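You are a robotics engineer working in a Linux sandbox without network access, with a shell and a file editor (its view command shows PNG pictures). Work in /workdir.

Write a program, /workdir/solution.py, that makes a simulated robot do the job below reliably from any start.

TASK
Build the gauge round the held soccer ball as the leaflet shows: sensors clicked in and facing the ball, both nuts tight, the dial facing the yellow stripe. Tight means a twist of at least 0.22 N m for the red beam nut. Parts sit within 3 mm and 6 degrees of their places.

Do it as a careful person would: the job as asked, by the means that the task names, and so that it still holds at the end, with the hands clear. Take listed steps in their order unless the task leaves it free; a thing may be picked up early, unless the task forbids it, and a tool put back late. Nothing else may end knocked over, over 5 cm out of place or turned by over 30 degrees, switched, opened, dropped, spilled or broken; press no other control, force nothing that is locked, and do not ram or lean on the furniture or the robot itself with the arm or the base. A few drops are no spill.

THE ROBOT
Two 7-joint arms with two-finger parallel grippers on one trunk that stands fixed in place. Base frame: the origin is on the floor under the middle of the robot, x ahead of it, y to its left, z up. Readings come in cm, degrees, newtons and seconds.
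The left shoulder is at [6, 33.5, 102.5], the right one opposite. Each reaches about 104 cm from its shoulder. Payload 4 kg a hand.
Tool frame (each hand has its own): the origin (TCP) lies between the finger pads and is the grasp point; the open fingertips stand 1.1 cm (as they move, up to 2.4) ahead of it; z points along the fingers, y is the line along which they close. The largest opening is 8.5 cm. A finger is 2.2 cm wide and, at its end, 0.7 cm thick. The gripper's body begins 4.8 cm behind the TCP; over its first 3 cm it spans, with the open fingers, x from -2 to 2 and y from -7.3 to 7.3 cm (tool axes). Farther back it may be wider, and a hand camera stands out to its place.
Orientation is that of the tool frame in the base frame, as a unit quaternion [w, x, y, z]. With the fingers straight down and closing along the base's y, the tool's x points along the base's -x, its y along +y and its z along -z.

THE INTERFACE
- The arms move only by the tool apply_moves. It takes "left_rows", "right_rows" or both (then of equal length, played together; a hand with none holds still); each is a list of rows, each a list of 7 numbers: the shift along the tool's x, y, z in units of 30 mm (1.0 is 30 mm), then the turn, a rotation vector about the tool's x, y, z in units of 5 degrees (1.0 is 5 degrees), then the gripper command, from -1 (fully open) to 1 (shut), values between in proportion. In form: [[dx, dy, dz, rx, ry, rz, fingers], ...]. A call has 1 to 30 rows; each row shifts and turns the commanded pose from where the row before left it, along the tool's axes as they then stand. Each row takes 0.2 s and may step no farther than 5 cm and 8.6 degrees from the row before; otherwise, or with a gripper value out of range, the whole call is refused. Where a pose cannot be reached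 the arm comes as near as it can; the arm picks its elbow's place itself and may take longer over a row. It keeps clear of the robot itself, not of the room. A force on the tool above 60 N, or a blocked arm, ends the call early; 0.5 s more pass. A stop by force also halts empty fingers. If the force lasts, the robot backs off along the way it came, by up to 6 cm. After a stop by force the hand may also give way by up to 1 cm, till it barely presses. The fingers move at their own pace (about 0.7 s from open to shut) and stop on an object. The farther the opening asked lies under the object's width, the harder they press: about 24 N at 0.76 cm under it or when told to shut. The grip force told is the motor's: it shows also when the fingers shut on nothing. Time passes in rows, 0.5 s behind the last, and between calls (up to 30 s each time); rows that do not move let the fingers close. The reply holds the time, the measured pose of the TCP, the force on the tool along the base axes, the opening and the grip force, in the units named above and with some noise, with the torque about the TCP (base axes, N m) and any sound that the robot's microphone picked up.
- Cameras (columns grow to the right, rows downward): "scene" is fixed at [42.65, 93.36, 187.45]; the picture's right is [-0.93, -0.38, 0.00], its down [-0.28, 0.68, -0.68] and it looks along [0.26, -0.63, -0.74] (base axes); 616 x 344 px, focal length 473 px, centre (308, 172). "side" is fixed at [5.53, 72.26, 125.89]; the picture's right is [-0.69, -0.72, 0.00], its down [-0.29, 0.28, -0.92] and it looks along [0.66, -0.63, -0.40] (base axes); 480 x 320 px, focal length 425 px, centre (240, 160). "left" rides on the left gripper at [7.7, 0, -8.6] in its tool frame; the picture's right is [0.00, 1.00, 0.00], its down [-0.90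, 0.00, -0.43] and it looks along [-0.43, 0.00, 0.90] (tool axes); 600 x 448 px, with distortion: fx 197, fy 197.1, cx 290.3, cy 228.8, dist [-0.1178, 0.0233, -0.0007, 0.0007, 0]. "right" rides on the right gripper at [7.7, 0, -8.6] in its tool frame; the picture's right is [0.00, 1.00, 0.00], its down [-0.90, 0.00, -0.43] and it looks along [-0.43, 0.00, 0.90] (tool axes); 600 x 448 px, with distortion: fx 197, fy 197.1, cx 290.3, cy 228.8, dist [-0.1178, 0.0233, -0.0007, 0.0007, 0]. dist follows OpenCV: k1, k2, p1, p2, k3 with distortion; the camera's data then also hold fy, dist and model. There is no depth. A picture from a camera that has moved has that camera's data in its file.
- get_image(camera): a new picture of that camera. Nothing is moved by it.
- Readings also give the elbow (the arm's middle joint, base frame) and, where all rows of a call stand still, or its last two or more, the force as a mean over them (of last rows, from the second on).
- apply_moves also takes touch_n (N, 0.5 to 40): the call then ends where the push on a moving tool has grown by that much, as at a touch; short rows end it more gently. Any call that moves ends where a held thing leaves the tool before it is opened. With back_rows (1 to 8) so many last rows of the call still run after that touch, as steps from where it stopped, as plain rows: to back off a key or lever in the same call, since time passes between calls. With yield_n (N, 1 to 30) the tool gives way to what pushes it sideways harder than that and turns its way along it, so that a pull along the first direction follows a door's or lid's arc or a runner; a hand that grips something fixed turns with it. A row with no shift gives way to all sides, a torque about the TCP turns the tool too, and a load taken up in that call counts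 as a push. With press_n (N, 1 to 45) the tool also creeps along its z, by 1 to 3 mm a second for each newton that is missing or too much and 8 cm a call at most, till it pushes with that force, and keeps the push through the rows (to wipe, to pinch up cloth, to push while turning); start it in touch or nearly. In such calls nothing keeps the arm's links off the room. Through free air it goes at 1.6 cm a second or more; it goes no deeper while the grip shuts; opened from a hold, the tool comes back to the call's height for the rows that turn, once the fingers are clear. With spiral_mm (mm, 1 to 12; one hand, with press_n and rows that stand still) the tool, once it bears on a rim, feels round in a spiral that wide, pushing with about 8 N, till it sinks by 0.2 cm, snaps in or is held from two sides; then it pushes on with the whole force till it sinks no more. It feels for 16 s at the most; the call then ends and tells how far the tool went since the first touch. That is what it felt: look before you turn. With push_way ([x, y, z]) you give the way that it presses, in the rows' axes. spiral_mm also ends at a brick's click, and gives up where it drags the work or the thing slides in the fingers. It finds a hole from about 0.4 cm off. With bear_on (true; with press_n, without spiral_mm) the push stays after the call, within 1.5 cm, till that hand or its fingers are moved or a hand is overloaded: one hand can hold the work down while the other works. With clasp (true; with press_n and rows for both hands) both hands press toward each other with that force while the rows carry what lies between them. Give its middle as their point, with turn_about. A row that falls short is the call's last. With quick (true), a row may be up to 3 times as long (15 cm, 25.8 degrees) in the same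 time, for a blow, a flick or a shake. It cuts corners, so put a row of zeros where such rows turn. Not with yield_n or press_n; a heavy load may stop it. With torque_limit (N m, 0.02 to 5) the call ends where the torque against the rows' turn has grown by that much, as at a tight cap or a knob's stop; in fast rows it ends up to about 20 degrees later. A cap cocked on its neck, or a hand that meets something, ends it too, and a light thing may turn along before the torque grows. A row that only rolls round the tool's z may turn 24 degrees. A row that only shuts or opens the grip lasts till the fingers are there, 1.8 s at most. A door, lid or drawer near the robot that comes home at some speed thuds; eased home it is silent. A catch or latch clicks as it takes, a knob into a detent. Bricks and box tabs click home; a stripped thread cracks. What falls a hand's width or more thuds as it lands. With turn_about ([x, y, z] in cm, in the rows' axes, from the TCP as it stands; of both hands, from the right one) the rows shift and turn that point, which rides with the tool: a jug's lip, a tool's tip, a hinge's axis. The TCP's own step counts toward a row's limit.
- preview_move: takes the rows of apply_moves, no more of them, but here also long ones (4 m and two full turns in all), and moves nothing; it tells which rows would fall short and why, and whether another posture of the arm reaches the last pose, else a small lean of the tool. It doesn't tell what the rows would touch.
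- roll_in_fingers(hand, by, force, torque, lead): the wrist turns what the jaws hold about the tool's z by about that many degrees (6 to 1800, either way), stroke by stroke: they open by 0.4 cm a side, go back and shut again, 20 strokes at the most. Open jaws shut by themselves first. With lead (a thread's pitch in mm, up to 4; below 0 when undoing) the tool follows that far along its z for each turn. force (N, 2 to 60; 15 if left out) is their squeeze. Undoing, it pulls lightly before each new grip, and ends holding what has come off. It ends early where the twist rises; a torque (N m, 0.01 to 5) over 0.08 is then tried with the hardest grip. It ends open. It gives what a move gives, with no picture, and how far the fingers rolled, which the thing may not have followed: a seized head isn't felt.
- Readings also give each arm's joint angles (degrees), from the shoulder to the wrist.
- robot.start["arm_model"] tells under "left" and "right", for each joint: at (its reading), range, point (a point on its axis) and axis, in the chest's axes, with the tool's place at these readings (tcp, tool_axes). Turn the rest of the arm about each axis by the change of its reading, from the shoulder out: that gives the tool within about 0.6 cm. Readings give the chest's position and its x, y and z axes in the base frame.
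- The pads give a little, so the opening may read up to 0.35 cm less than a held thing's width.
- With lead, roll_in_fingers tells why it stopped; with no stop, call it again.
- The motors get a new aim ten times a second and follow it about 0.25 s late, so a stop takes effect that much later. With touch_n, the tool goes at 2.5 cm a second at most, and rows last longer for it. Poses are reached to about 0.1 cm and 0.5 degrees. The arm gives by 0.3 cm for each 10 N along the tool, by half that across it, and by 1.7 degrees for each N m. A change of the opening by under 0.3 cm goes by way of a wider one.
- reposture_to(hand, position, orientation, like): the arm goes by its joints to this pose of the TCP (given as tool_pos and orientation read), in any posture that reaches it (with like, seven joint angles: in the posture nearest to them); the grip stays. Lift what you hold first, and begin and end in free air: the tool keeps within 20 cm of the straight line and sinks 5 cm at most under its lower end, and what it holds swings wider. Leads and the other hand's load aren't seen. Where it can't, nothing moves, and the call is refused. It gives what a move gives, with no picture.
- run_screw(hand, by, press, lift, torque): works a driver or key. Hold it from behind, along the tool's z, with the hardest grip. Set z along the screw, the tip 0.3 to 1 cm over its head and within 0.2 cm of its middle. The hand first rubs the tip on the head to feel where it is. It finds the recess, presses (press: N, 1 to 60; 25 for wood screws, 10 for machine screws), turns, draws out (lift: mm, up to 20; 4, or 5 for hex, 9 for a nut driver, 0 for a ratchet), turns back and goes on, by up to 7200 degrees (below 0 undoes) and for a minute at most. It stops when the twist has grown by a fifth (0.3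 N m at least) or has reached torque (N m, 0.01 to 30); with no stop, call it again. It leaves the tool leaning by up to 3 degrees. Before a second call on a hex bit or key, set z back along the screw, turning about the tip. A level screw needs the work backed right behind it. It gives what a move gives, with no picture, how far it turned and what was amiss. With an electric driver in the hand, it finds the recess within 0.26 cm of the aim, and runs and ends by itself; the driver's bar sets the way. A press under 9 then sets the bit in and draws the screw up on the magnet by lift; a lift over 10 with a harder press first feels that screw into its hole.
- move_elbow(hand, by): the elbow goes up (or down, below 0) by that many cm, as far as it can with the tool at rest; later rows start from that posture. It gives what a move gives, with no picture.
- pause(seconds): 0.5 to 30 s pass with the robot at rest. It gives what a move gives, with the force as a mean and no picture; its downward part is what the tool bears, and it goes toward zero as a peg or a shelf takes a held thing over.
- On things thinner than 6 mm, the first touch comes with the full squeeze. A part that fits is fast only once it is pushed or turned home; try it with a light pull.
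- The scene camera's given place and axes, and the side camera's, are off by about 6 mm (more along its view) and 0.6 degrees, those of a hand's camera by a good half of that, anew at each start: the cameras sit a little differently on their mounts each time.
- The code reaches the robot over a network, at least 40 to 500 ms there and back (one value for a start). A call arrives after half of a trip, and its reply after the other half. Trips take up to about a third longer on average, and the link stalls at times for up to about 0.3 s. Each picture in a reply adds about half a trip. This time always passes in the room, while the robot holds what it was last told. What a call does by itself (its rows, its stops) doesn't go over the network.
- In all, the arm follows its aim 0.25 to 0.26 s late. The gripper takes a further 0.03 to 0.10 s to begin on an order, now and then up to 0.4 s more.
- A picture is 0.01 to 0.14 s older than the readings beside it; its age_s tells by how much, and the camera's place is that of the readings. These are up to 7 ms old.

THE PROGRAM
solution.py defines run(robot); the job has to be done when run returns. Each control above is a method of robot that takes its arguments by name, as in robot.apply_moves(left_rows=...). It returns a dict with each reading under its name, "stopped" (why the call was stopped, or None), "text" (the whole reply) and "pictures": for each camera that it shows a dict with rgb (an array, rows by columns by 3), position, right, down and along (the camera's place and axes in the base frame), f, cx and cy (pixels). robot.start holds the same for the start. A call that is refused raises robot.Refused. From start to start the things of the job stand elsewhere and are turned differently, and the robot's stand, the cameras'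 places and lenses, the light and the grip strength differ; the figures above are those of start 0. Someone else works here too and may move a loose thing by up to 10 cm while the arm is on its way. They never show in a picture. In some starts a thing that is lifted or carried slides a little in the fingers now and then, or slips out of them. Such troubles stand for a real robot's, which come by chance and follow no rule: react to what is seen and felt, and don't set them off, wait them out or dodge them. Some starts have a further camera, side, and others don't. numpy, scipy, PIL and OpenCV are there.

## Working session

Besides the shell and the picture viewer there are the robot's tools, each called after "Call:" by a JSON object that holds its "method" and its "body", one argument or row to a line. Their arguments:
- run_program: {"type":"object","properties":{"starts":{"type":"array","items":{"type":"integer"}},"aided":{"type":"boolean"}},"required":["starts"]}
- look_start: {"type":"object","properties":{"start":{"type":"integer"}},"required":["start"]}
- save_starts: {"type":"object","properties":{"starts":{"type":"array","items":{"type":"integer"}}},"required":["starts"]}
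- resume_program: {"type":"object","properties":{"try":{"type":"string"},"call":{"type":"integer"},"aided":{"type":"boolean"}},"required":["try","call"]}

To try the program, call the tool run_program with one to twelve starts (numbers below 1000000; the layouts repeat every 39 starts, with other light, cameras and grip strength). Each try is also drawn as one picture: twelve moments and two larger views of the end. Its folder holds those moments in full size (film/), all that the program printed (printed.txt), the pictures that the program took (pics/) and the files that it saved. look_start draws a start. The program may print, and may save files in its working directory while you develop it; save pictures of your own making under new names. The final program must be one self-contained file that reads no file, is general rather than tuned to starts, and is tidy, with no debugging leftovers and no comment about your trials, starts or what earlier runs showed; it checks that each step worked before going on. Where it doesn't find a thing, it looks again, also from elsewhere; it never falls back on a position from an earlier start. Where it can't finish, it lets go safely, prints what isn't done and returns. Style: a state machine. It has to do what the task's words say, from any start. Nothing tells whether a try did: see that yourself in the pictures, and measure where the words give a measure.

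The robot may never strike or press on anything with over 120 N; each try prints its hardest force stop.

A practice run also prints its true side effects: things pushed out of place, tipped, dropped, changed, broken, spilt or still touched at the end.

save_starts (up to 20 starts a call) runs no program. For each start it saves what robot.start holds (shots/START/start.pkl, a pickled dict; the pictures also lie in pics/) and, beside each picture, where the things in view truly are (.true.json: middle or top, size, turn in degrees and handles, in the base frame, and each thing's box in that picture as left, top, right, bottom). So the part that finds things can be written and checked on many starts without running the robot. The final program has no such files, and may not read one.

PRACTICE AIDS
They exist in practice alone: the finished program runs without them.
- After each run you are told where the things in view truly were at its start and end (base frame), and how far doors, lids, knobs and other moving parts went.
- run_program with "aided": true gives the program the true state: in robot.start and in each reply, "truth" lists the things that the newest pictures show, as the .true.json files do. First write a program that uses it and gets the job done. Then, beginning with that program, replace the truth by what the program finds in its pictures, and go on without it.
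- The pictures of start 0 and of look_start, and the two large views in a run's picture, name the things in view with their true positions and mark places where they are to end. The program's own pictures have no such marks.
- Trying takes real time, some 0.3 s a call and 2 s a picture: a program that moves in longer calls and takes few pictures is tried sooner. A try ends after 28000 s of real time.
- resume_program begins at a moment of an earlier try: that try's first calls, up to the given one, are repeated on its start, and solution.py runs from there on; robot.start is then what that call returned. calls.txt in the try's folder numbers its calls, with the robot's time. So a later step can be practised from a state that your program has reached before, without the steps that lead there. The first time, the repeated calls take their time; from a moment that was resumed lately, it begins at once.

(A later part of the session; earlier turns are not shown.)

```bash
cd /workdir; cat devhead.py; sed -n 1,60p src/d_motion.py
```

```text
import sys,os,glob,json,pickle,re,resource
sys.path.insert(0,'/workdir')
from devlog import *
def true_parts(things):
    out=[]
    for t in things:
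        c=t['centre']; n=t['name']; y=t['yaw']; z0,z1=t['foot_top_z']; T=shift(c[0],c[1],z0)@turn(z=y)
        if n=='profile post': out.append((POST,shift(*c)@turn(z=y)@turn(x=-t['tilt'])@shift(z=-15.3)))
        if n=='square spacer': out.append((SPACER,T))
        if n=='sensor carrier': out.append((CARRIER,T@shift(-1.8)))
        if n=='gauge beam': out.append((BEAM,T))
        if n=='gauge bush': out.append((BUSH,T@shift(z=1.4)))
        if n=='red beam nut': out.append((NUT,T))
        if n=='distance sensor': out.append((SENSOR,T@shift(z=1.0)))
        if n=='dial gauge': out.append((DIAL,T@turn(z=90)@shift(z=3.6)))
    return out


class Pk(pickle.Pickler):
    def persistent_id(s,o):
        if o is DEV.robot: return 'robot'
        if isinstance(o,View):
            if not hasattr(o,'file'):
                DEV.k+=1; o.file=os.path.abspath('view%d.pkl'%DEV.k)
                pickle.dump((o.smooth.astype(np.float16),o.tool,o.opening),open(o.file,'wb'))
            return (o.file,o.lens)
        if isinstance(o,Kind): return 'g:'+o.name.upper()
        if isinstance(o,type) and globals().get(o.__name__) is o and o.__module__==Job.__module__: return 'g:'+o.__name__
class Upk(pickle.Unpickler):
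    seen={}
    def persistent_load(s,i):
        if isinstance(i,tuple):
            if (id(s),i[0]) not in s.seen:
                v=View.__new__(View); sm,v.tool,v.opening=pickle.load(open(i[0],'rb')); v.smooth=sm.astype(np.float32)
                v.file,v.lens=i; v.maps={}; v.gripper=Solids(gripper_boxes(v.opening)); s.__dict__.setdefault('mine',{})
                return s.mine.setdefault(i[0],v)
        return DEV.robot if i=='robot' else globals()[i[2:]]
class Dev:
    stop_after=None; script=None; at=None; then=None; robot=None; resumed=None
    def begin(s,job,state):
        job.steps=[t for t in job.steps if t.kind not in s.skip]
        if s.resumed: state=getattr(job,s.then or s.resumed)
        if s.script:
            s.script(job); s.enter(job,job.finish); return getattr(job,s.then) if s.then else None
        return state
    def make(s,robot):
        st=robot.start; s.robot=robot
        s.start=int(re.findall(r'start(\d+)',os.getcwd())[-1])
        if st['time']==0: return Job(robot)
        fs=sorted(glob.glob('/workdir/runs/%s/st_%d-*%s.pkl'%(*s.load,s.at or '')),key=lambda f:int(f.split('-')[-2])); f=fs[0]
        job=Upk(open(f,'rb')).load(); s.resumed=f.split('-')[-1][:-4]; LOG.n=s.load[1]; LOG.t=st['time']
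        job.arms['left'].readings.update(st); LOG('RESUMED',f,st['time'])
        for a in job.arms.values():
            if apart(a.aimed,a.tool)[0]>.4: a.aimed=a.tool
        return job
    k=0; bad=0; cap=2700; most=12
    def enter(s,job,state):
        LOG.tag='%s/%s'%(job.step.name if job.step else '',state.__name__); LOG('==',LOG.tag,'n',LOG.n,'cpu %.0f'%time.process_time(),'mem',resource.getrusage(0).ru_maxrss//1000)
        s.k+=1
        if True:
            r=job.arms['left'].readings; r.pop('pictures',None)
            Pk(open('st_%d-%.1f-%d-%s.pkl'%(LOG.n,LOG.t,s.k,state.__name__),'wb')).dump(job)
        s.bad+=state.__name__=='recover'
        if LOG.t>s.cap or s.bad>s.most: raise Done()
        if state.__name__=='next_step':
            if s.stop_after is not None and sum(t.done for t in job.steps)>=s.stop_after: raise Done()
    def fill(s,job):
        import tools
        T=true_parts(tools.truth(s.start%39))
        for K,p in T:
            next(q for q in job.bench.parts if q.kind is K and q.pose is None).pose=p
        for q in job.bench.parts: q.note_hole()
        job.bench.place_block()
    def found(s,part,m):
        if m is None: return LOG('  found',part.kind.name,None)
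        c=carry(m.pose,CENTRE[part.kind.name]); tr=''
        T=[t for t in s.truth or [] if t['name']==NAMES[part.kind.name]]
        if T: t=min(T,key=lambda t:np.linalg.norm(t['centre']-c)); tr='true %s tilt %s'%(t['centre'],t.get('tilt'))
        LOG('  found',part.kind.name,c.round(1),'lean %.0f yaw %.0f sup %.2f n %d sc %.2f'%(lean(m.pose),np.degrees(np.arctan2(m.pose[1,0],m.pose[0,0])),m.support,m.count,m.score),tr)
    def review(s,bench,view,near):
        o=[]
        for p in near:
            m=bench.search([view],p).fit(p.pose,p.freedom(p.pose))
            if m.samples>=40 and m.merit<.45: o.append('%s %d %.2f %.2f'%(p.kind.name,m.samples,m.support,m.score))
        if o: LOG('  review',' | '.join(o))
    def match(s,name,m,pose,kind,frame=None):
        F=np.eye(4) if frame is None else frame.copy()
        if frame is None: F[:3,3]=carry(pose,kind.middle)
        tr=''
        if s.truth:
            c=carry(m.pose,CENTRE[kind.name]); T=[t for t in s.truth if t['name']==NAMES[kind.name]]
            if T:
                t=min(T,key=lambda t:np.linalg.norm(t['centre']-c)); tr='ERR %s tilt %s/%.0f'%((c-t['centre']).round(2),t.get('tilt'),lean(m.pose))
                if frame is not None: tr+=' prior %s'%(carry(pose,CENTRE[kind.name])-t['centre']).round(2)
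        LOG('  match',name,six(inverse(F)@m.pose@inverse(pose)@F),'sup %.2f n %d sc %.2f'%(m.support,m.count,m.score),tr)
        pickle.dump(dict(pose=m.pose,prior=pose),open('m%04d.pkl'%LOG.n,'wb'))
    def nut(s,job):
        job.arm.look()
        if s.truth: LOG('  nuts',[(t['centre'],t['yaw'],t['tilt']) for t in s.truth if 'nut' in t['name'] and t['centre'][2]>90])
    skip=()
    def predict(s,arm,rows): s.q=arm.chain.trace(arm.posture[None],rows)[0][-1,0]
    def compare(s,arm):
        if np.abs(s.q-arm.posture).max()>6: LOG('  posture off',s.q.round(),arm.posture.round())
    @property
    def truth(s):
        t=LOG.truth
        return t['things'] if isinstance(t,dict) and 'things' in t else t
NAMES=dict(post='profile post',spacer='square spacer',carrier='sensor carrier',beam='gauge beam',bush='gauge bush',nut='red beam nut',sensor='distance sensor',dial='dial gauge')
CENTRE={k:np.array(v,float) for k,v in dict(post=(0,0,15.3),spacer=(0,0,3),carrier=(1.8,0,1.3),beam=(0,0,.8),bush=(0,0,-.2),nut=(0,0,.9),sensor=(0,0,1.1),dial=(0,0,2.3)).items()}
class Done(Exception): pass
DEV=Dev()


# --------------------------------------------------------------------------- keeping clear

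BENCH_TOP = 74.0
BENCH_FRONT, BENCH_BACK, BENCH_RIGHT, BENCH_LEFT = 51.0, 96.0, -70.0, 50.0
BENCH = box(BENCH_FRONT, 130, BENCH_RIGHT, 150, 0, BENCH_TOP)
WALL = box(-50, 130, BENCH_RIGHT - 30, BENCH_RIGHT, 0, 250)
NEXT_TABLE = box(BENCH_FRONT, 130, BENCH_LEFT + 3, 150, BENCH_TOP, BENCH_TOP + 6)      # with the things on it
TRUNK = box(-20, 16, -45, 45, 0, 92)
FURNITURE = [BENCH, WALL, NEXT_TABLE, TRUNK]
ROOMY = 3.0     # gaps are told up to this size


class Room:
    """Everything that a moving arm has to keep clear of: boxes, cylinders and balls, the soccer ball first."""

    def __init__(self, boxes, balls):
        self.solids = [Solids([solid]) for solid in boxes]
        self.bounds = np.array([(pose[:3, 3], np.abs(pose[:3, :3]) @ half) for pose, half, _ in boxes])
        self.balls = np.reshape(balls, (-1, 4))

    def gaps(self, middles, radii):
        """For each set of balls, given as (sets, balls, 3), the smallest gap to anything."""
        points = middles.reshape(-1, 3)
        sizes = np.broadcast_to(radii, middles.shape[:2]).ravel()
        gaps = np.full(len(points), ROOMY)
        if not len(points):
            return gaps
        columns, span = np.ascontiguousarray(points.T), sizes + ROOMY
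        low, high = (columns - span).min(1), (columns + span).max(1)

        def near(middle, half):
            if (middle + half < low).any() or (middle - half > high).any():
                return ()
            close = np.flatnonzero(np.abs(columns[1] - middle[1]) < half[1] + span)
            for axis in (2, 0):
                close = close[np.abs(columns[axis, close] - middle[axis]) < half[axis] + span[close]]
            return close

        for solid, (middle, half) in zip(self.solids, self.bounds):
            close = near(middle, half)
            if len(close):
                gaps[close] = np.minimum(gaps[close], solid.distances(points[close])[0] - sizes[close])
        for ball in self.balls:
            close = near(ball[:3], np.full(3, ball[3]))
            if len(close):
                distances = np.linalg.norm(points[close] - ball[:3], axis=1)
                gaps[close] = np.minimum(gaps[close], distances - ball[3] - sizes[close])
        return gaps.reshape(middles.shape[:2]).min(1)

    def tool_gaps(self, tools, balls):
        return self.gaps(carry(tools, balls[:, :3]), balls[:, 3])


# --------------------------------------------------------------------------- an arm's joints

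LINK_RADIUS = 7.0
LEAST_PLAY = np.array([3, 3, 3, 10, 3, 3, 3])      # what a path leaves each joint before its stop
EASES = np.array([np.ones(7), [2, 1.5, 0.8, 0.9, 0.9, 0.65, 1]])     # two guesses at which joints the robot likes to move
```

```bash
cd /workdir; f=runs/030_start48/log.txt; sed -n '650,870p' $f | grep -v "^ *#\|^==\|strain\|route" | cut -c1-190 | head -70; echo ------; sed -n '1150,1260p' $f | grep -v "^==\|strain\|route\| picture \|preview" | sed 's/ J\[.*\]//; s/the force on the tool changed by as much as was asked.*got/TOUCH/' | cut -c1-210
```

```text
INJECT right sensor 7 57 [ 60.49 -43.71  86.99]
SETBACK INJECTED at [ 60. -44.  87.]
  preview every row is in reach
  preview every row is in reach
leaflet [97.8  22.12 74.  ][-0. -0.  6.] 0.00 0 0.16
  found sensor [ 71.2 -22.8  89.9] lean 14 yaw 83 sup 0.57 n 60 sc 0.23 true [58.2, -37.9, 79.3] tilt 0
  found sensor [ 57.7 -42.9  77.3] lean 180 yaw 103 sup 0.72 n 48 sc 0.62 true [57.5, -41.4, 79.4] tilt 90
  found sensor [ 57.6 -42.9  77.3] lean 178 yaw 104 sup 0.71 n 48 sc 0.60 true [57.5, -41.4, 79.4] tilt 90
  found sensor [ 57.7 -42.9  77.3] lean 180 yaw 103 sup 0.72 n 48 sc 0.62 true [57.5, -41.4, 79.4] tilt 90
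plan True right 7.04 0.25 p[ 60.1 -38.3  82.3] yaw171 pitch25 camup 4.20 -> p[ 70.1 -23.3  93.4] yaw6 pitch25 camup 2.80
  preview every row is in reach
  match approach [-0.05  0.11  0.  ][0.  0.  0.9] sup 0.98 n 121 sc 0.78 ERR [ 0.07 -0.04  0.07] tilt 0/0
  match alone [-0.    0.03  0.  ][ 0.  -0.   0.7] sup 1.00 n 124 sc 0.78 ERR [ 0.07 -0.01  0.07] tilt 0/0
  match between [-0.    0.02 -0.  ][ 0.  -0.   0.4] sup 0.99 n 245 sc 0.81 ERR [ 0.07 -0.02  0.07] tilt 0/0
  match hold [ 0.06  0.   -0.03][-0.  -1.1 -0. ] sup 0.98 n 112 sc 0.85 ERR [-0.02 -0.17  0.11] tilt 2/2 prior [ 0.01 -0.16  0.09]
height 0.53
  preview every row is in reach
snap True -0.10
  match inspect [-0.07  0.07  0.14][-1.6  0.8  0.8] sup 0.86 n 120 sc 0.49 ERR [ 0.   -0.07  0.25] tilt 2/2
SETBACK there is no way to take it to its place
SETBACK there is no way to take it to its place
  preview every row is in reach
  preview every row is in reach
leaflet [97.73 21.3  74.  ][-0.  -0.   5.8] 1.00 2 0.17
  found sensor [ 57.6 -42.7  77.3] lean 0 yaw 28 sup 0.57 n 91 sc 0.54 true [57.2, -41.4, 79.4] tilt 90
  found sensor [ 57.6 -42.5  76.8] lean 7 yaw 33 sup 0.59 n 86 sc 0.56 true [57.2, -41.4, 79.4] tilt 90
  found sensor [ 57.6 -42.7  77.3] lean 0 yaw 28 sup 0.57 n 91 sc 0.54 true [57.2, -41.4, 79.4] tilt 90
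plan False right 12.48 0.00 p[ 57.6 -42.7  81. ] yaw-5 pitch0 camup 3.60 -> p[ 57.4 -43.4  83.1] yaw-169 pitch0 camup 3.60
  swung off 1.20
  swung off 0.61
  swung off 0.40
  swung off 1.09
  preview every row is in reach
  match approach [ 0.01  0.07 -0.  ][-0.  -0.   7.7] sup 0.39 n 32 sc 0.37 ERR [ 0.44 -1.27 -2.1 ] tilt 90/0
SETBACK something has been moved
  preview every row is in reach
  preview every row is in reach
leaflet [98.8  23.12 74.  ][-0. -0.  6.] 0.00 0 0.17
  found sensor [ 57.3 -42.9  77.3] lean 180 yaw 100 sup 0.70 n 47 sc 0.58 true [57.2, -41.4, 79.4] tilt 90
  found sensor [ 56.8 -43.   77.4] lean 164 yaw 88 sup 0.85 n 53 sc 0.38 true [57.2, -41.4, 79.4] tilt 90
  found sensor [ 57.3 -42.9  77.3] lean 180 yaw 100 sup 0.70 n 47 sc 0.58 true [57.2, -41.4, 79.4] tilt 90
SETBACK there is no way to take it to its place
  preview every row is in reach
  preview every row is in reach
leaflet [97.77 21.21 74.  ][-0.  -0.   5.9] 0.67 2 0.17
  found sensor [ 57.3 -42.9  77.3] lean 180 yaw 110 sup 0.66 n 44 sc 0.55 true [57.2, -41.4, 79.4] tilt 90
  found sensor [ 57.3 -42.9  77.1] lean 179 yaw 114 sup 0.63 n 26 sc 0.51 true [57.2, -41.4, 79.4] tilt 90
  found sensor [ 57.3 -42.9  77.3] lean 180 yaw 110 sup 0.66 n 44 sc 0.55 true [57.2, -41.4, 79.4] tilt 90
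SETBACK there is no way to take it to its place
SETBACK there is no way to take it to its place
  preview every row is in reach
  preview every row is in reach
leaflet [97.8  22.12 74.  ][-0. -0.  6.] 0.00 0 0.16
  found sensor [ 57.6 -42.8  77.3] lean 0 yaw 26 sup 0.64 n 102 sc 0.54 true [57.2, -41.4, 79.4] tilt 90
  found sensor [ 57.9 -42.8  78.3] lean 11 yaw 26 sup 0.66 n 121 sc 0.58 true [57.2, -41.4, 79.4] tilt 90
  found sensor [ 57.6 -42.8  77.3] lean 0 yaw 26 sup 0.64 n 102 sc 0.54 true [57.2, -41.4, 79.4] tilt 90
plan False right 12.02 0.00 p[ 57.6 -42.8  81. ] yaw12 pitch0 camup 3.60 -> p[ 57.4 -43.4  83.1] yaw-169 pitch0 camup 3.60
  preview every row is in reach
  match approach [-0.12 -0.   -0.  ][-0. -0. -8.] sup 0.46 n 38 sc 0.35 ERR [ 0.32 -1.35 -2.1 ] tilt 90/0
SETBACK something has been moved
  preview every row is in reach
  preview every row is in reach
leaflet [97.8  22.12 74.  ][-0. -0.  6.] 0.00 0 0.16
  found sensor [ 57.6 -42.8  77.3] lean 180 yaw 41 sup 0.76 n 51 sc 0.53 true [57.2, -41.4, 79.4] tilt 90
  found sensor [ 57.6 -42.8  77.4] lean 173 yaw 42 sup 0.68 n 58 sc 0.52 true [57.2, -41.4, 79.4] tilt 90
  found sensor [ 57.6 -42.8  77.3] lean 180 yaw 41 sup 0.76 n 51 sc 0.53 true [57.2, -41.4, 79.4] tilt 90
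SETBACK there is no way to take it to its place
  preview every row is in reach
  preview every row is in reach
leaflet [100.65  22.65  74.  ][-0.  -0.   5.4] 0.40 2 0.15
------
  match alone [-0.13 -0.15  0.  ][ 0.  -0.  -2.1] sup 0.85 n 34 sc 0.44 ERR [-0.01 -0.31 -0.05] tilt 90/90
  match between [0.   0.06 0.  ][-0.   0.  -0.3] sup 0.81 n 149 sc 0.51 ERR [ 0.12 -0.11 -0.05] tilt 90/90
  #578 t1336.8 l apply1  p[63.02 17.28 77.06] F[0.13, 0.08, 0.0] T[-0.02, 0.02, -0.02] w3.36/30.2  
  #579 t1343.5 l apply30  p[ 74.06  17.18 105.36] F[-0.3, 0.1, 0.0] T[-0.03, 0.02, -0.01] w3.33/29.5  
  #580 t1345.4 l apply6  p[ 70.6    6.99 109.89] F[0.9, 0.2, -0.2] T[-0.05, 0.05, 0.01] w3.33/30.2  
  match hold [-0.11 -0.01  0.02][ 0.  0. -0.] sup 1.00 n 32 sc 0.51 ERR [ 0.09 -0.1  -0.02] tilt 1/0 prior [ 0.15 -0.08  0.06]
  #582 t1346.7 l apply1  p[ 70.58   6.94 109.88] F[0.2, -1.0, -1.1] T[0.0, -0.05, 0.01] w3.33/30.0  
  #583 t1347.6 l apply1  p[ 70.6    6.93 109.98] F[0.5, -0.4, -0.5] T[-0.04, 0.01, 0.0] w3.33/29.5  
  #584 t1348.5 l apply1  p[ 70.71   6.83 110.05] F[0.5, 0.2, -0.6] T[-0.02, -0.02, 0.03] w3.33/29.5  
  #585 t1351.1 l apply19 {'touch_n': 5} p[ 70.71   6.79 108.48] F[-0.2, 0.5, 1.2] T[0.03, 0.01, 0.02] w3.33/29.9 stopped in row 10 (left hand): TOUCH 
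height 1.25
  #586 t1352.2 l apply2  p[ 70.71   6.77 109.2 ] F[-0.5, 0.2, -0.4] T[-0.02, 0.01, -0.01] w3.33/29.7  
  #587 t1353.1 l apply1  p[ 70.41   6.87 109.32] F[-0.3, 0.2, -0.1] T[-0.01, 0.01, 0.02] w3.33/29.9  
  #588 t1355.2 l apply17 {'touch_n': 5} p[ 70.3    6.87 108.48] F[-0.8, 0.0, 0.6] T[0.02, 0.0, 0.03] w3.33/30.4 stopped in row 7 (left hand): TOUCH 
height 1.23
  #589 t1356.3 l apply2  p[ 70.33   6.93 109.3 ] F[-0.3, -0.5, -0.7] T[0.02, 0.02, 0.0] w3.33/30.0  
  #590 t1357.5 l apply2  p[ 71.03   6.91 109.26] F[0.6, 0.0, -0.3] T[-0.03, 0.03, 0.01] w3.33/29.9  
  #591 t1359.7 l apply17 {'touch_n': 5} p[ 70.97   6.9  108.48] F[-1.0, 0.0, 0.2] T[0.02, 0.03, -0.01] w3.33/30.0 stopped in row 8 (left hand): TOUCH 
height 1.24
  #592 t1360.8 l apply2  p[ 71.01   6.94 109.2 ] F[0.2, -0.7, -0.4] T[-0.01, -0.01, 0.0] w3.33/29.6  
  #593 t1361.7 l apply1  p[ 70.73   6.55 109.21] F[-1.1, 0.6, -0.7] T[0.0, -0.02, 0.0] w3.33/30.3  
  #594 t1364.0 l apply16 {'touch_n': 5} p[ 70.65   6.43 108.48] F[0.1, 0.3, 1.0] T[0.01, 0.0, 0.0] w3.33/29.7 stopped in row 8 (left hand): TOUCH 
height 1.23
  #595 t1365.0 l apply2  p[ 70.56   6.46 109.21] F[-0.4, 0.4, -0.2] T[0.01, -0.03, 0.01] w3.33/29.8  
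  #596 t1366.1 l apply2  p[ 70.71   7.2  109.26] F[0.6, 0.5, -0.2] T[0.01, 0.02, 0.0] w3.33/29.9  
  #597 t1368.3 l apply17 {'touch_n': 5} p[ 70.71   7.17 108.45] F[-0.6, -0.4, -0.8] T[0.0, 0.0, -0.01] w3.33/29.9 stopped in row 8 (left hand): TOUCH 
height 1.20
  #598 t1369.5 l apply2  p[ 70.77   7.28 109.34] F[-0.2, 0.0, 0.7] T[0.0, 0.01, -0.01] w3.33/29.5  
  #599 t1370.5 l apply2  p[ 70.35   6.62 109.22] F[-0.6, 0.4, -0.2] T[0.01, 0.01, 0.02] w3.33/29.7  
  #600 t1372.8 l apply16 {'touch_n': 5} p[ 70.36   6.57 108.46] F[0.0, 0.2, 1.8] T[-0.01, -0.03, 0.01] w3.33/29.7 stopped in row 8 (left hand): TOUCH 
height 1.22
  #601 t1373.9 l apply2  p[ 70.33   6.59 109.28] F[-0.3, -0.1, -0.1] T[-0.01, 0.0, -0.02] w3.33/30.0  
  #602 t1375.0 l apply2  p[ 70.95   7.09 109.25] F[-0.1, -0.1, -1.3] T[-0.01, 0.01, 0.0] w3.33/30.0  
  #603 t1377.2 l apply17 {'touch_n': 5} p[ 70.94   7.18 108.5 ] F[-0.9, -0.3, 0.4] T[0.04, -0.02, -0.03] w3.33/29.8 stopped in row 7 (left hand): TOUCH 
height 1.26
  #604 t1378.3 l apply2  p[ 71.02   7.12 109.27] F[-0.5, -0.9, 0.5] T[-0.03, 0.03, -0.03] w3.33/29.7  
  #605 t1379.6 l apply2  p[ 70.3    7.19 109.2 ] F[0.5, 0.2, -1.0] T[-0.01, 0.01, 0.0] w3.33/29.8  
  #606 t1381.8 l apply16 {'touch_n': 5} p[ 70.26   7.09 108.47] F[-1.2, -0.5, 1.0] T[-0.01, -0.01, -0.04] w3.33/29.9 stopped in row 8 (left hand): TOUCH 
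height 1.23
  #607 t1382.9 l apply2  p[ 70.33   7.14 109.21] F[-0.4, -0.1, -0.7] T[0.0, 0.02, 0.01] w3.33/29.7  
  #608 t1384.0 l apply2  p[ 71.01   6.61 109.28] F[-1.0, 0.0, -0.6] T[0.0, 0.05, -0.01] w3.33/29.7  
  #609 t1386.0 l apply17 {'touch_n': 5} p[ 70.93   6.58 108.71] F[0.3, 0.3, 1.4] T[-0.02, -0.01, -0.03] w3.29/29.6 stopped in row 6 (left hand): TOUCH 
height 1.46
  #610 t1387.1 l apply2  p[ 70.93   6.64 109.49] F[0.4, 0.8, 0.2] T[-0.02, -0.02, 0.02] w3.29/30.0  
  #611 t1388.1 l apply1  p[ 70.57   6.82 109.39] F[-0.6, -1.4, -0.6] T[0.03, -0.03, 0.02] w3.29/29.7  
  #612 t1390.7 l apply17 {'touch_n': 5} p[ 70.69   6.86 108.22] F[0.5, 0.7, 0.5] T[0.0, -0.03, 0.0] w3.29/29.6 stopped in row 10 (left hand): TOUCH 
height 0.98
  #613 t1392.1 l apply11 {'touch_n': 5} p[ 70.62   6.86 108.23] F[-0.2, 0.8, 0.6] T[-0.02, -0.05, -0.01] w3.29/30.5 stopped in row 4 (left hand): TOUCH 
height 0.99
  #614 t1409.4 l apply3 {'spiral_mm': 5, 'press_n': 12} p[ 70.96   7.08 108.24] F[-0.16, 0.29, 7.64] T[-0.02, 0.14, 0.1] w3.29/29.9
height 0.99
  #615 t1410.8 l apply11 {'touch_n': 5} p[ 70.94   7.03 108.23] F[-4.5, 1.0, 1.2] T[0.04, -0.07, 0.01] w3.29/29.3 stopped in row 3 (left hand): TOUCH 
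height 0.98
  #616 t1428.1 l apply3 {'spiral_mm': 5, 'press_n': 12} p[ 70.61   7.17 108.22] F[-0.44, 0.01, 7.6] T[-0.07, 0.0, -0.02] w3.29/29.9
height 0.98
  #617 t1429.5 l apply11 {'touch_n': 5} p[ 70.64   7.15 108.22] F[0.0, -1.5, 0.9] T[0.05, 0.0, 0.0] w3.29/30.0 stopped in row 4 (left hand): TOUCH 
height 0.98
SETBACK it does not go into its place
  #618 t1430.6 l apply2  p[ 70.47   6.81 108.71] F[-2.3, -3.5, -15.2] T[-0.06, 0.13, 0.01] w3.29/29.6  
  match hold [-0.21 -0.01  0.11][ 0.  -0.7 -0. ] sup 0.91 n 29 sc 0.51 ERR [ 0.06 -0.14  0.02] tilt 1/1 prior [ 0.17 -0.09  0.25]
  #621 t1434.3 l apply30  p[ 71.18   8.21 109.24] F[-1.5, -3.6, -2.5] T[0.08, 0.08, -0.01] w3.4/29.6 stopped in row 8 (left hand): the arm was blocked; cp is now the measured one stops so far: 1
SETBACK stopped in row 8 (left hand): the arm was blocked; the commanded pose is now the measured one
  #622 t1435.2 l apply1  p[ 71.15   8.03 109.39] F[-1.3, -4.7, -10.0] T[0.2, 0.07, 0.02] w3.4/30.2  stops so far: 1
  match hold [-0.64  0.    0.03][-0.2 -2.3 -0. ] sup 0.83 n 30 sc 0.45 ERR [-0.01 -0.26 -0.02] tilt 1/11 prior [ 0.53 -0.06  0.42]
  #625 t1439.3 l apply18  p[ 71.53   8.71 108.82] F[-0.2, -4.6, -0.2] T[-0.03, 0.03, 0.03] w3.51/30.0 stopped in row 7 (left hand): the arm was blocked; cp is now the measured one stops so far: 2
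SETBACK stopped in row 7 (left hand): the arm was blocked; the commanded pose is now the measured one
  match hold [-0.32  0.09 -0.46][-0.3 -5.6  0.6] sup 0.70 n 32 sc 0.55 ERR [-0.04 -0.36 -0.07] tilt 1/22 prior [ 0.74 -0.31 -0.19]
  #628 t1446.3 l apply24  p[75.02 16.76 80.76] F[-0.7, 0.1, -0.1] T[-0.03, -0.01, 0.0] w3.51/29.8  stops so far: 2
  posture off [ -2.  65.   8.  63. -66.  63. 117.] [-10.  66. -11.  62. -48.  54. 111.]
  match hold [ 0.12 -0.01 -0.13][ 0.  -0.2  0. ] sup 0.67 n 31 sc 0.50 ERR [-0.16 -0.03  0.02] tilt 21/0 prior [-0.16 -0.05 -0.15]
  #630 t1447.6 l apply1  p[75.08 16.25 80.75] F[0.9, 0.7, 0.5] T[0.0, 0.01, 0.01] w3.51/29.3  stops so far: 2
  #631 t1451.0 l apply17 {'touch_n': 5} p[75.14 16.32 77.28] F[0.2, 0.4, -0.1] T[0.01, -0.02, -0.01] w3.51/30.7 stopped in row 13 (left hand): TOUCH stops so far: 2
height 0.03
  #632 t1452.1 l apply1  p[75.09 16.23 77.28] F[0.07, -0.09, 0.21] T[0.0, -0.01, 0.0] w5.22/0.1  stops so far: 2
  #633 t1453.8 l apply5  p[73.33 22.12 82.62] F[0.4, -0.1, -0.4] T[0.03, -0.01, -0.02] w5.22/0.0  stops so far: 2
  match inspect [ 0.68 -0.32  0.  ][ 0.  -0.1 -0. ] sup 0.93 n 53 sc 0.58 ERR [-0.02 -0.12  0.  ] tilt 0/0
plan True left 7.28 0.00 p[75.3 16.3 77.1] yaw-60 pitch40 camup 5.20 -> p[ 71.3   7.2 107.7] yaw30 pitch40 camup 5.20
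  #635 t1458.7 l apply1  p[73.33 22.09 82.55] F[-0.16, 0.02, -0.38] T[0.03, 0.0, -0.02] w5.22/0.0  stops so far: 2
  #637 t1460.5 l apply3  p[72.59 20.83 83.16] F[0.5, 1.0, 0.2] T[0.0, 0.01, -0.01] w5.22/0.0  stops so far: 2
```

```bash
cd /workdir; cat > q1.py <<'E'
import glob,re
for f in sorted(glob.glob('runs/0[1-3]*/log.txt')):
    tag='';o=[]
    for l in open(f):
        if l.startswith('=='):
            tag=l
            if 'nut/put' in l: o.append('|')
        if l.startswith('height') and 'nut/' in tag: o.append(l.split()[1])
    if o: print(f[5:-8],' '.join(o))
E
python3 q1.py | tail -60; sed -n 1,266p src/g_arm.py
```

```text
017_start6 | 0.46 0.46 | 0.54 0.51
019_start0 | 0.75 | 0.72
019_start6 | 0.74 | 1.82 1.83 1.85 1.83 1.84 1.81 1.83 1.80 1.81 1.83 1.84 1.80 1.79 1.81 1.81 | 1.81 1.82 1.79 1.81 1.80 1.80 1.80 1.80 1.79 1.80 1.80 1.80 1.81 1.79 1.79 | 0.05 | 1.91 1.91 1.91 1.91 1.93 1.90 1.91 1.91 1.94 1.91 1.91 1.86 1.87 1.87 1.88 | 0.07 | 1.91 1.88 1.91 1.90 1.93 1.92 1.91 1.89 1.89 1.90 1.89 1.87 1.87 1.85 1.85 | 0.09 | 1.77 1.77 1.78 1.79 1.75 1.79 1.76 1.77 1.77 1.78 1.78 1.76 1.76 1.76 1.77 | | 0.11 | 1.72 1.73 1.72 1.72 1.73 1.72 1.71 1.72 1.71 1.73 1.73 1.70 1.70 1.70 1.71 | -0.04 | 1.79 1.80 1.80 1.80 1.81 1.79 1.77 1.78 1.81 1.79 1.79 1.78 1.77 1.77 1.76 | 0.01 | 2.05 2.02 2.05 2.02 2.05 2.03 2.04 2.05 2.03 2.03 2.03 1.96 1.96 1.95 1.95 0.07
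020_start11 | 0.75 | 0.76
020_start12 | 0.79 | 0.76
020_start14 | 0.67 | 0.75
020_start15 | 0.78 | 0.65
020_start8 | 0.78 | 0.74
020_start9 | 0.67 | 0.73
021_start16 | 0.81 | 0.75
021_start17 | 0.73 | 0.77
021_start19 | 0.75
021_start21 | 0.77 | 0.73
021_start22 | 0.77 | 1.18 1.16 1.14 0.73
021_start23 | 0.76 | 0.82
025_start18 | 0.81 | 0.76
025_start19 | 0.74 | 0.76
025_start20 | 0.76 | 0.76
025_start23 | 0.65 | 0.81
025_start24 | -0.33
025_start25 | 0.74 | 0.73
025_start26 | 0.71 | 0.72
025_start27 | 0.75
025_start28 | 0.73 | 0.70
025_start29 | -0.33
026_start30 | 0.05
026_start32 | 0.06 | 0.06 | 0.56 | 0.57
030_start34 | 0.77 | -0.13 | 0.64
030_start35 | 0.81
030_start38 | 0.73 | 0.68
030_start39 | 0.82 | 0.95
030_start40 | 1.26 1.26 1.24 0.79 | 0.75
030_start41 | 0.77 | 0.92
030_start42 | 0.78 | 0.85
030_start43 | 1.25 1.26 1.25 0.83 | 0.72
030_start46 | 0.82 | -0.13 | -0.29 | 0.54
030_start48 | 0.75 | -0.09 | 1.25 1.23 1.24 1.23 1.20 1.22 1.26 1.23 1.46 0.98 0.99 0.99 0.98 0.98 0.98 | 0.03 | 0.76


# --------------------------------------------------------------------------- driving an arm

GATES = np.array(list(itertools.product((38, 46, 54, 62), range(-45, 46, 15), (100, 111, 122))))    # where postures are changed


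class Setback(Exception):
    """A step did not go as planned; the job takes stock and tries again."""


class NoWay(Setback):
    """An arm finds no clear way to a pose."""


class Arm:
    """One arm with its gripper and camera. aimed is the pose that the arm was last sent to."""

    def __init__(self, robot, hand, readings):
        self.robot, self.hand, self.readings = robot, hand, readings
        self.chain = Chain(robot.start, hand)
        self.lens = Lens(robot.start["pictures"][hand], self.tool)
        self.aimed, self.asked_opening = self.tool, WIDEST
        self.load = self.held = self.width = None   # the Part in the fingers, its pose in tool axes, its width there
        self.heard_snap = False

    def reading(self, name):
        return np.array(self.readings[f"{self.hand}_{name}"], float)

    @property
    def tool(self):
        w, x, y, z = self.reading("orientation")
        pose = shift(*self.reading("tool_pos"))
        pose[:3, :3] = Rotation.from_quat([x, y, z, w]).as_matrix()
        return pose

    @property
    def posture(self):
        return self.reading("joint angles")

    @property
    def opening(self):
        return min(float(self.reading("gripper_width")), WIDEST)

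    def grips(self, width):
        """Whether the fingers stand as far apart as they do on a part of this width."""
        return abs(self.opening - width + 0.1) < 0.35

    def twist(self, axis):
        """The torque on the tool about an upright axis through a point, in N m."""
        lever = (self.tool[:3, 3] - axis) / 100
        return (self.reading("wrist_torque") + np.cross(lever, self.reading("wrist_force")))[2]

    def balls(self):
        """The hand and its load as balls in tool axes."""
        if self.load is None:
            return gripper_balls(round(self.opening, 1))
        return loaded_balls(self.opening, self.load.kind, self.held)

    def bulk(self):
        """The whole arm as a few large balls in the base frame."""
        links = self.chain.links(self.chain.forward(self.posture[None])[1])[0]
        hand = np.array([[0, 0, -2, 8.5], [3, 0, -12, 9.5], [0, 0, -22, 6]])
        return np.r_[np.c_[links, np.full(len(links), LINK_RADIUS)], np.c_[carry(self.tool, hand[:, :3]), hand[:, 3]]]

    def call(self, control, **arguments):
        """Runs one control; tells why it stopped, or None."""
        reply = getattr(self.robot, control)(**arguments)
        self.readings.update(reply)
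        self.heard_snap |= "snap" in reply["text"] or "click" in reply["text"]
        LOG.call(self, control, arguments, reply)  # dev
        return reply["stopped"]

    def look(self):
        reply = self.robot.get_image(camera=self.hand)
        LOG.picture(self, reply["pictures"][self.hand], reply)  # dev
        return View(reply["pictures"][self.hand], self.lens, self.opening)

    def rows_to(self, tools, openings):
        steps = [inverse(a) @ b for a, b in zip([self.aimed, *tools], tools)]
        return {f"{self.hand}_rows": [[*(step[:3, 3] / 3).tolist(), *(rotation_vector(step) / 5).tolist(),
                                       float(np.clip(1 - 2 * opening / WIDEST, -1, 1))]
                                      for step, opening in zip(steps, openings)]}

    def can_follow(self, tools):
        """Asks the robot whether the arm reaches all along a path."""
        corners = [tools[i] for i in sorted(set(np.linspace(0, len(tools) - 1, 30).round().astype(int)))]
        try:
            reply = self.robot.preview_move(**self.rows_to(corners, [self.asked_opening] * len(corners)))
        except self.robot.Refused:
            return False
        LOG.n += 1; LOG("  preview", reply["text"][:300])  # dev
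        return "every row is in reach" in reply["text"]

    def play(self, tools, openings=None, **guards):
        """Sends the tool through poses, one row for each; tells why it stopped, or None."""
        openings = openings or [self.asked_opening] * len(tools)
        for first in range(0, len(tools), 30):
            path, self.asked_opening = tools[first:first + 30], openings[-1]
            stopped = self.call("apply_moves", **self.rows_to(path, openings[first:]), **guards)
            self.aimed = self.tool if stopped or "press_n" in guards else path[-1]
            if stopped:
                return stopped
        return None

    def glide(self, *tools, step=2.0, **guards):
        """Moves the tool in straight lines through poses."""
        return self.play(along([self.aimed, *tools], step)[1:], **guards)

    def raise_elbow(self, by):
        self.call("move_elbow", hand=self.hand, by=by)

    def rows_at_once(self, tools):
        """How far to go along a path before looking at the elbow, which may swing out to the wall farther than thought."""
        elbows = self.chain.forward(self.chain.trace(self.posture[None], tools)[0][:, 0])[1][:, 3, 1]
        now = self.reading("elbow")[1]
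        margin = now - BENCH_RIGHT - LINK_RADIUS - 1
        count = np.r_[np.flatnonzero(elbows < now - 0.35 * margin), len(tools)][0]
        return max(1, int(min(count, margin / 3) if margin < 18 else count))

    def fly(self, tools):
        """Plays poses through free air, where nothing should stop the arm."""
        while len(tools):
            if self.reading("elbow")[1] < BENCH_RIGHT + 15:
                self.raise_elbow(4)
            count = self.rows_at_once(tools)
            stopped, tools = self.play(tools[:count]), tools[count:]
            if stopped:
                raise Setback(stopped)
        distance, angle = apart(self.aimed, self.tool)
        self.aimed = between(self.aimed, self.tool, 0.3 if distance < 0.3 and angle < 1 else 1)
        if distance > 1.5 or angle > 5:
            raise Setback(f"the {self.hand} arm fell short")

    def glide_freely(self, *tools, step=2.0):
        self.fly(along([self.aimed, *tools], step)[1:])

    def open_to(self, opening):
        return self.play([self.aimed], [opening])

    def pressing(self, force):
        """The arguments for a call that presses straight down."""
        return {"press_n": force, "push_way": (-self.aimed[2, :3]).tolist()}

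    def back_out(self, room):
        """Draws the empty hand out of a tight place, straight along the clearest way."""
        self.aimed, balls = self.tool, self.balls()
        if room.tool_gaps(self.aimed[None], balls)[0] < ROOMY:
            back = -self.aimed[:3, 2]
            paths = [np.array([shift(*unit(way) * distance) @ self.aimed for distance in (1, 2.5, 4, 6, STAND_OFF)])
                     for way in (back, back + UP, UP, back - [2, 0, 0])]
            self.glide(max(paths, key=lambda path: np.minimum(room.tool_gaps(path, balls), 0.5).sum())[-1], touch_n=10)

    def try_way(self, goal, room, onward=(), most_strain=3.0):
        """Goes to a tool pose if the arm can follow a clear way there and then onward."""
        for rows, strains in ways(self.chain, room, self.balls(), self.aimed, goal, self.posture[None], onward,
                                  self.load is not None):
            LOG("  strain", strains[0], most_strain)  # dev
            if strains[0] <= most_strain and self.can_follow([*rows, *onward]):
                DEV.predict(self, rows)  # dev
                self.fly(rows)
                DEV.compare(self)  # dev
                return True
        return False

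    def swing(self, posture, cuts=5):
        """Goes straight in the joints to a posture; tells whether it got there.

        Where the tool would stray far from the straight line, the robot takes a way of its own. So this goes in pieces.
        """
        tools = self.chain.forward(np.linspace(self.posture, posture, 9))[0]
        places = tools[:, :3, 3]
        if np.linalg.norm(places - np.linspace(places[0], places[-1], 9), axis=1).max() < 4.5:
            x, y, z, w = Rotation.from_matrix(tools[-1, :3, :3]).as_quat().tolist()
            try:
                stopped = self.call("reposture_to", hand=self.hand, position=places[-1].tolist(),
                                    orientation=[w, x, y, z], like=posture.tolist())
            except self.robot.Refused:
                LOG("  refused", posture)  # dev
                cuts = min(cuts, 2)
            else:
                self.aimed = self.tool
                LOG("  swung off", np.abs(self.posture - posture).max())  # dev
                if stopped:
                    raise Setback(stopped)
                return True
        return cuts > 0 and self.swing((self.posture + posture) / 2, cuts - 1) and self.swing(posture, cuts - 1)

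    def swings(self, start, ends, room):
        """Postures through which the joints can go from one posture to the first of some others; none if not clear."""
        hub = np.array(self.robot.start["arm_model"][self.hand]["at"])
        for share, end in itertools.product((0, 0.6, 1), ends):
            middle = (start + end) / 2
            middle[:4] += share * (hub[:4] - middle[:4])
            tools, points, _ = self.chain.forward(np.r_[np.linspace(start, middle, 20), np.linspace(middle, end, 20)])
            gaps = np.minimum(room.tool_gaps(tools, self.balls()), room.gaps(self.chain.links(points), LINK_RADIUS))
            if (gaps > np.minimum(gaps[0] - 0.1 + 0.3 * np.arange(40), 2.5)).all():
                return [middle, end] if share else [end]
        return []

    def gates(self, tool, room):
        """A few poses in free air that point the tool the same way, the nearest first."""
        poses = np.array([moved_to(tool, place) for place in GATES])
        wrists = GATES - self.chain.hand * tool[:3, 2]
        reach = np.linalg.norm(wrists - self.chain.shoulder, axis=1)
        costs = np.linalg.norm(GATES - tool[:3, 3], axis=1) + 4 * np.maximum(np.maximum(46 - reach, reach - 64), 0)
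        costs += 3 * np.maximum(26 - wrists[:, 0], 0) + 20 * self.chain.rough_postures(poses)[1].min(1)
        costs[room.tool_gaps(poses, self.balls() + [0, 0, 0, 7]) < ROOMY] = np.inf
        for _ in range(4):
            if np.isfinite(costs.min()):
                yield poses[costs.argmin()]
                costs[np.linalg.norm(GATES - GATES[costs.argmin()], axis=1) < 16] = np.inf

    def retreats(self, room):
        """Rows that take the hand into free air, and the posture in which they end."""
        if room.tool_gaps(self.aimed[None], self.balls() + [0, 0, 0, 4])[0] >= ROOMY:
            yield [], self.posture
        for gate in (raised(self.aimed, 8), *self.gates(self.aimed, room), next(self.gates(moved_to(aim(0, 10), self.aimed[:3, 3]), room))):
            rows = Way(self.chain, room, self.balls(), self.aimed, gate, CARES[-1] if self.load else 0).rows()
            if rows is not None:
                trail, strains = self.chain.trace(self.posture[None], rows, room)
                if strains[0] < 4:
                    yield rows, trail[-1, 0]

    def arrivals(self, goal, postures, room, onward):
        """Rows from free air to the goal, and the postures in which to begin them so as to end in one of those given."""
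        for gate in self.gates(goal, room):
            rows = Way(self.chain, room, self.balls(), gate, goal).rows()
            if rows is not None:
                trail, strains = self.chain.trace(postures, [*rows[::-1], gate])
                starts = trail[-1, np.isfinite(strains)]
                if len(starts):
                    costs = self.chain.trace(starts, [gate, *rows, *onward], room)[1] + 0.05 * np.arange(len(starts))
                    costs += np.abs(starts - self.posture).max(1) / 300
                    yield [gate, *rows], starts[np.argsort(costs)[:(costs < costs.min() + 1).sum()]]

    def go_round(self, goal, postures, room, onward):
        """Draws back into free air, changes posture there and comes to the goal in one of the postures."""
        for rows, starts in self.arrivals(goal, postures, room, onward):
            for retreat, posture in self.retreats(room) if len(starts) else ():
                if self.swings(posture, starts, room) and (not len(retreat) or self.can_follow(retreat)):
                    self.fly(retreat)
                    swings = self.swings(self.posture, starts, room)
                    if swings and all(map(self.swing, swings)) and self.can_follow([*rows, *onward]):
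                        DEV.predict(self, rows)  # dev
                        self.fly(rows)
                        DEV.compare(self)  # dev
                        return
                    break
        raise NoWay(f"the {self.hand} arm finds no way to its next place")

    def go(self, goal, room, onward=(), postures=None, strain=0.7):
        """Goes to a tool pose, in a posture in which it can go onward, as those given can."""
        distance, angle = apart(self.aimed, goal)
        if distance < 0.3 and angle < 1 and not len(onward):
            return
        if self.reading("elbow")[1] < BENCH_RIGHT + 15:
            self.raise_elbow(8)
        if self.try_way(goal, room, onward, strain + 0.6):
            return
        if not self.load and room.tool_gaps(self.aimed[None], self.balls())[0] < 1.5:
            self.back_out(room)
        if postures is None:
            postures, strains = (value[0] for value in self.chain.rough_postures(goal[None]))
            postures = self.chain.follow(postures[np.argsort(strains)[:8]], goal, 5)[0]
        self.go_round(goal, postures, room, onward)
```

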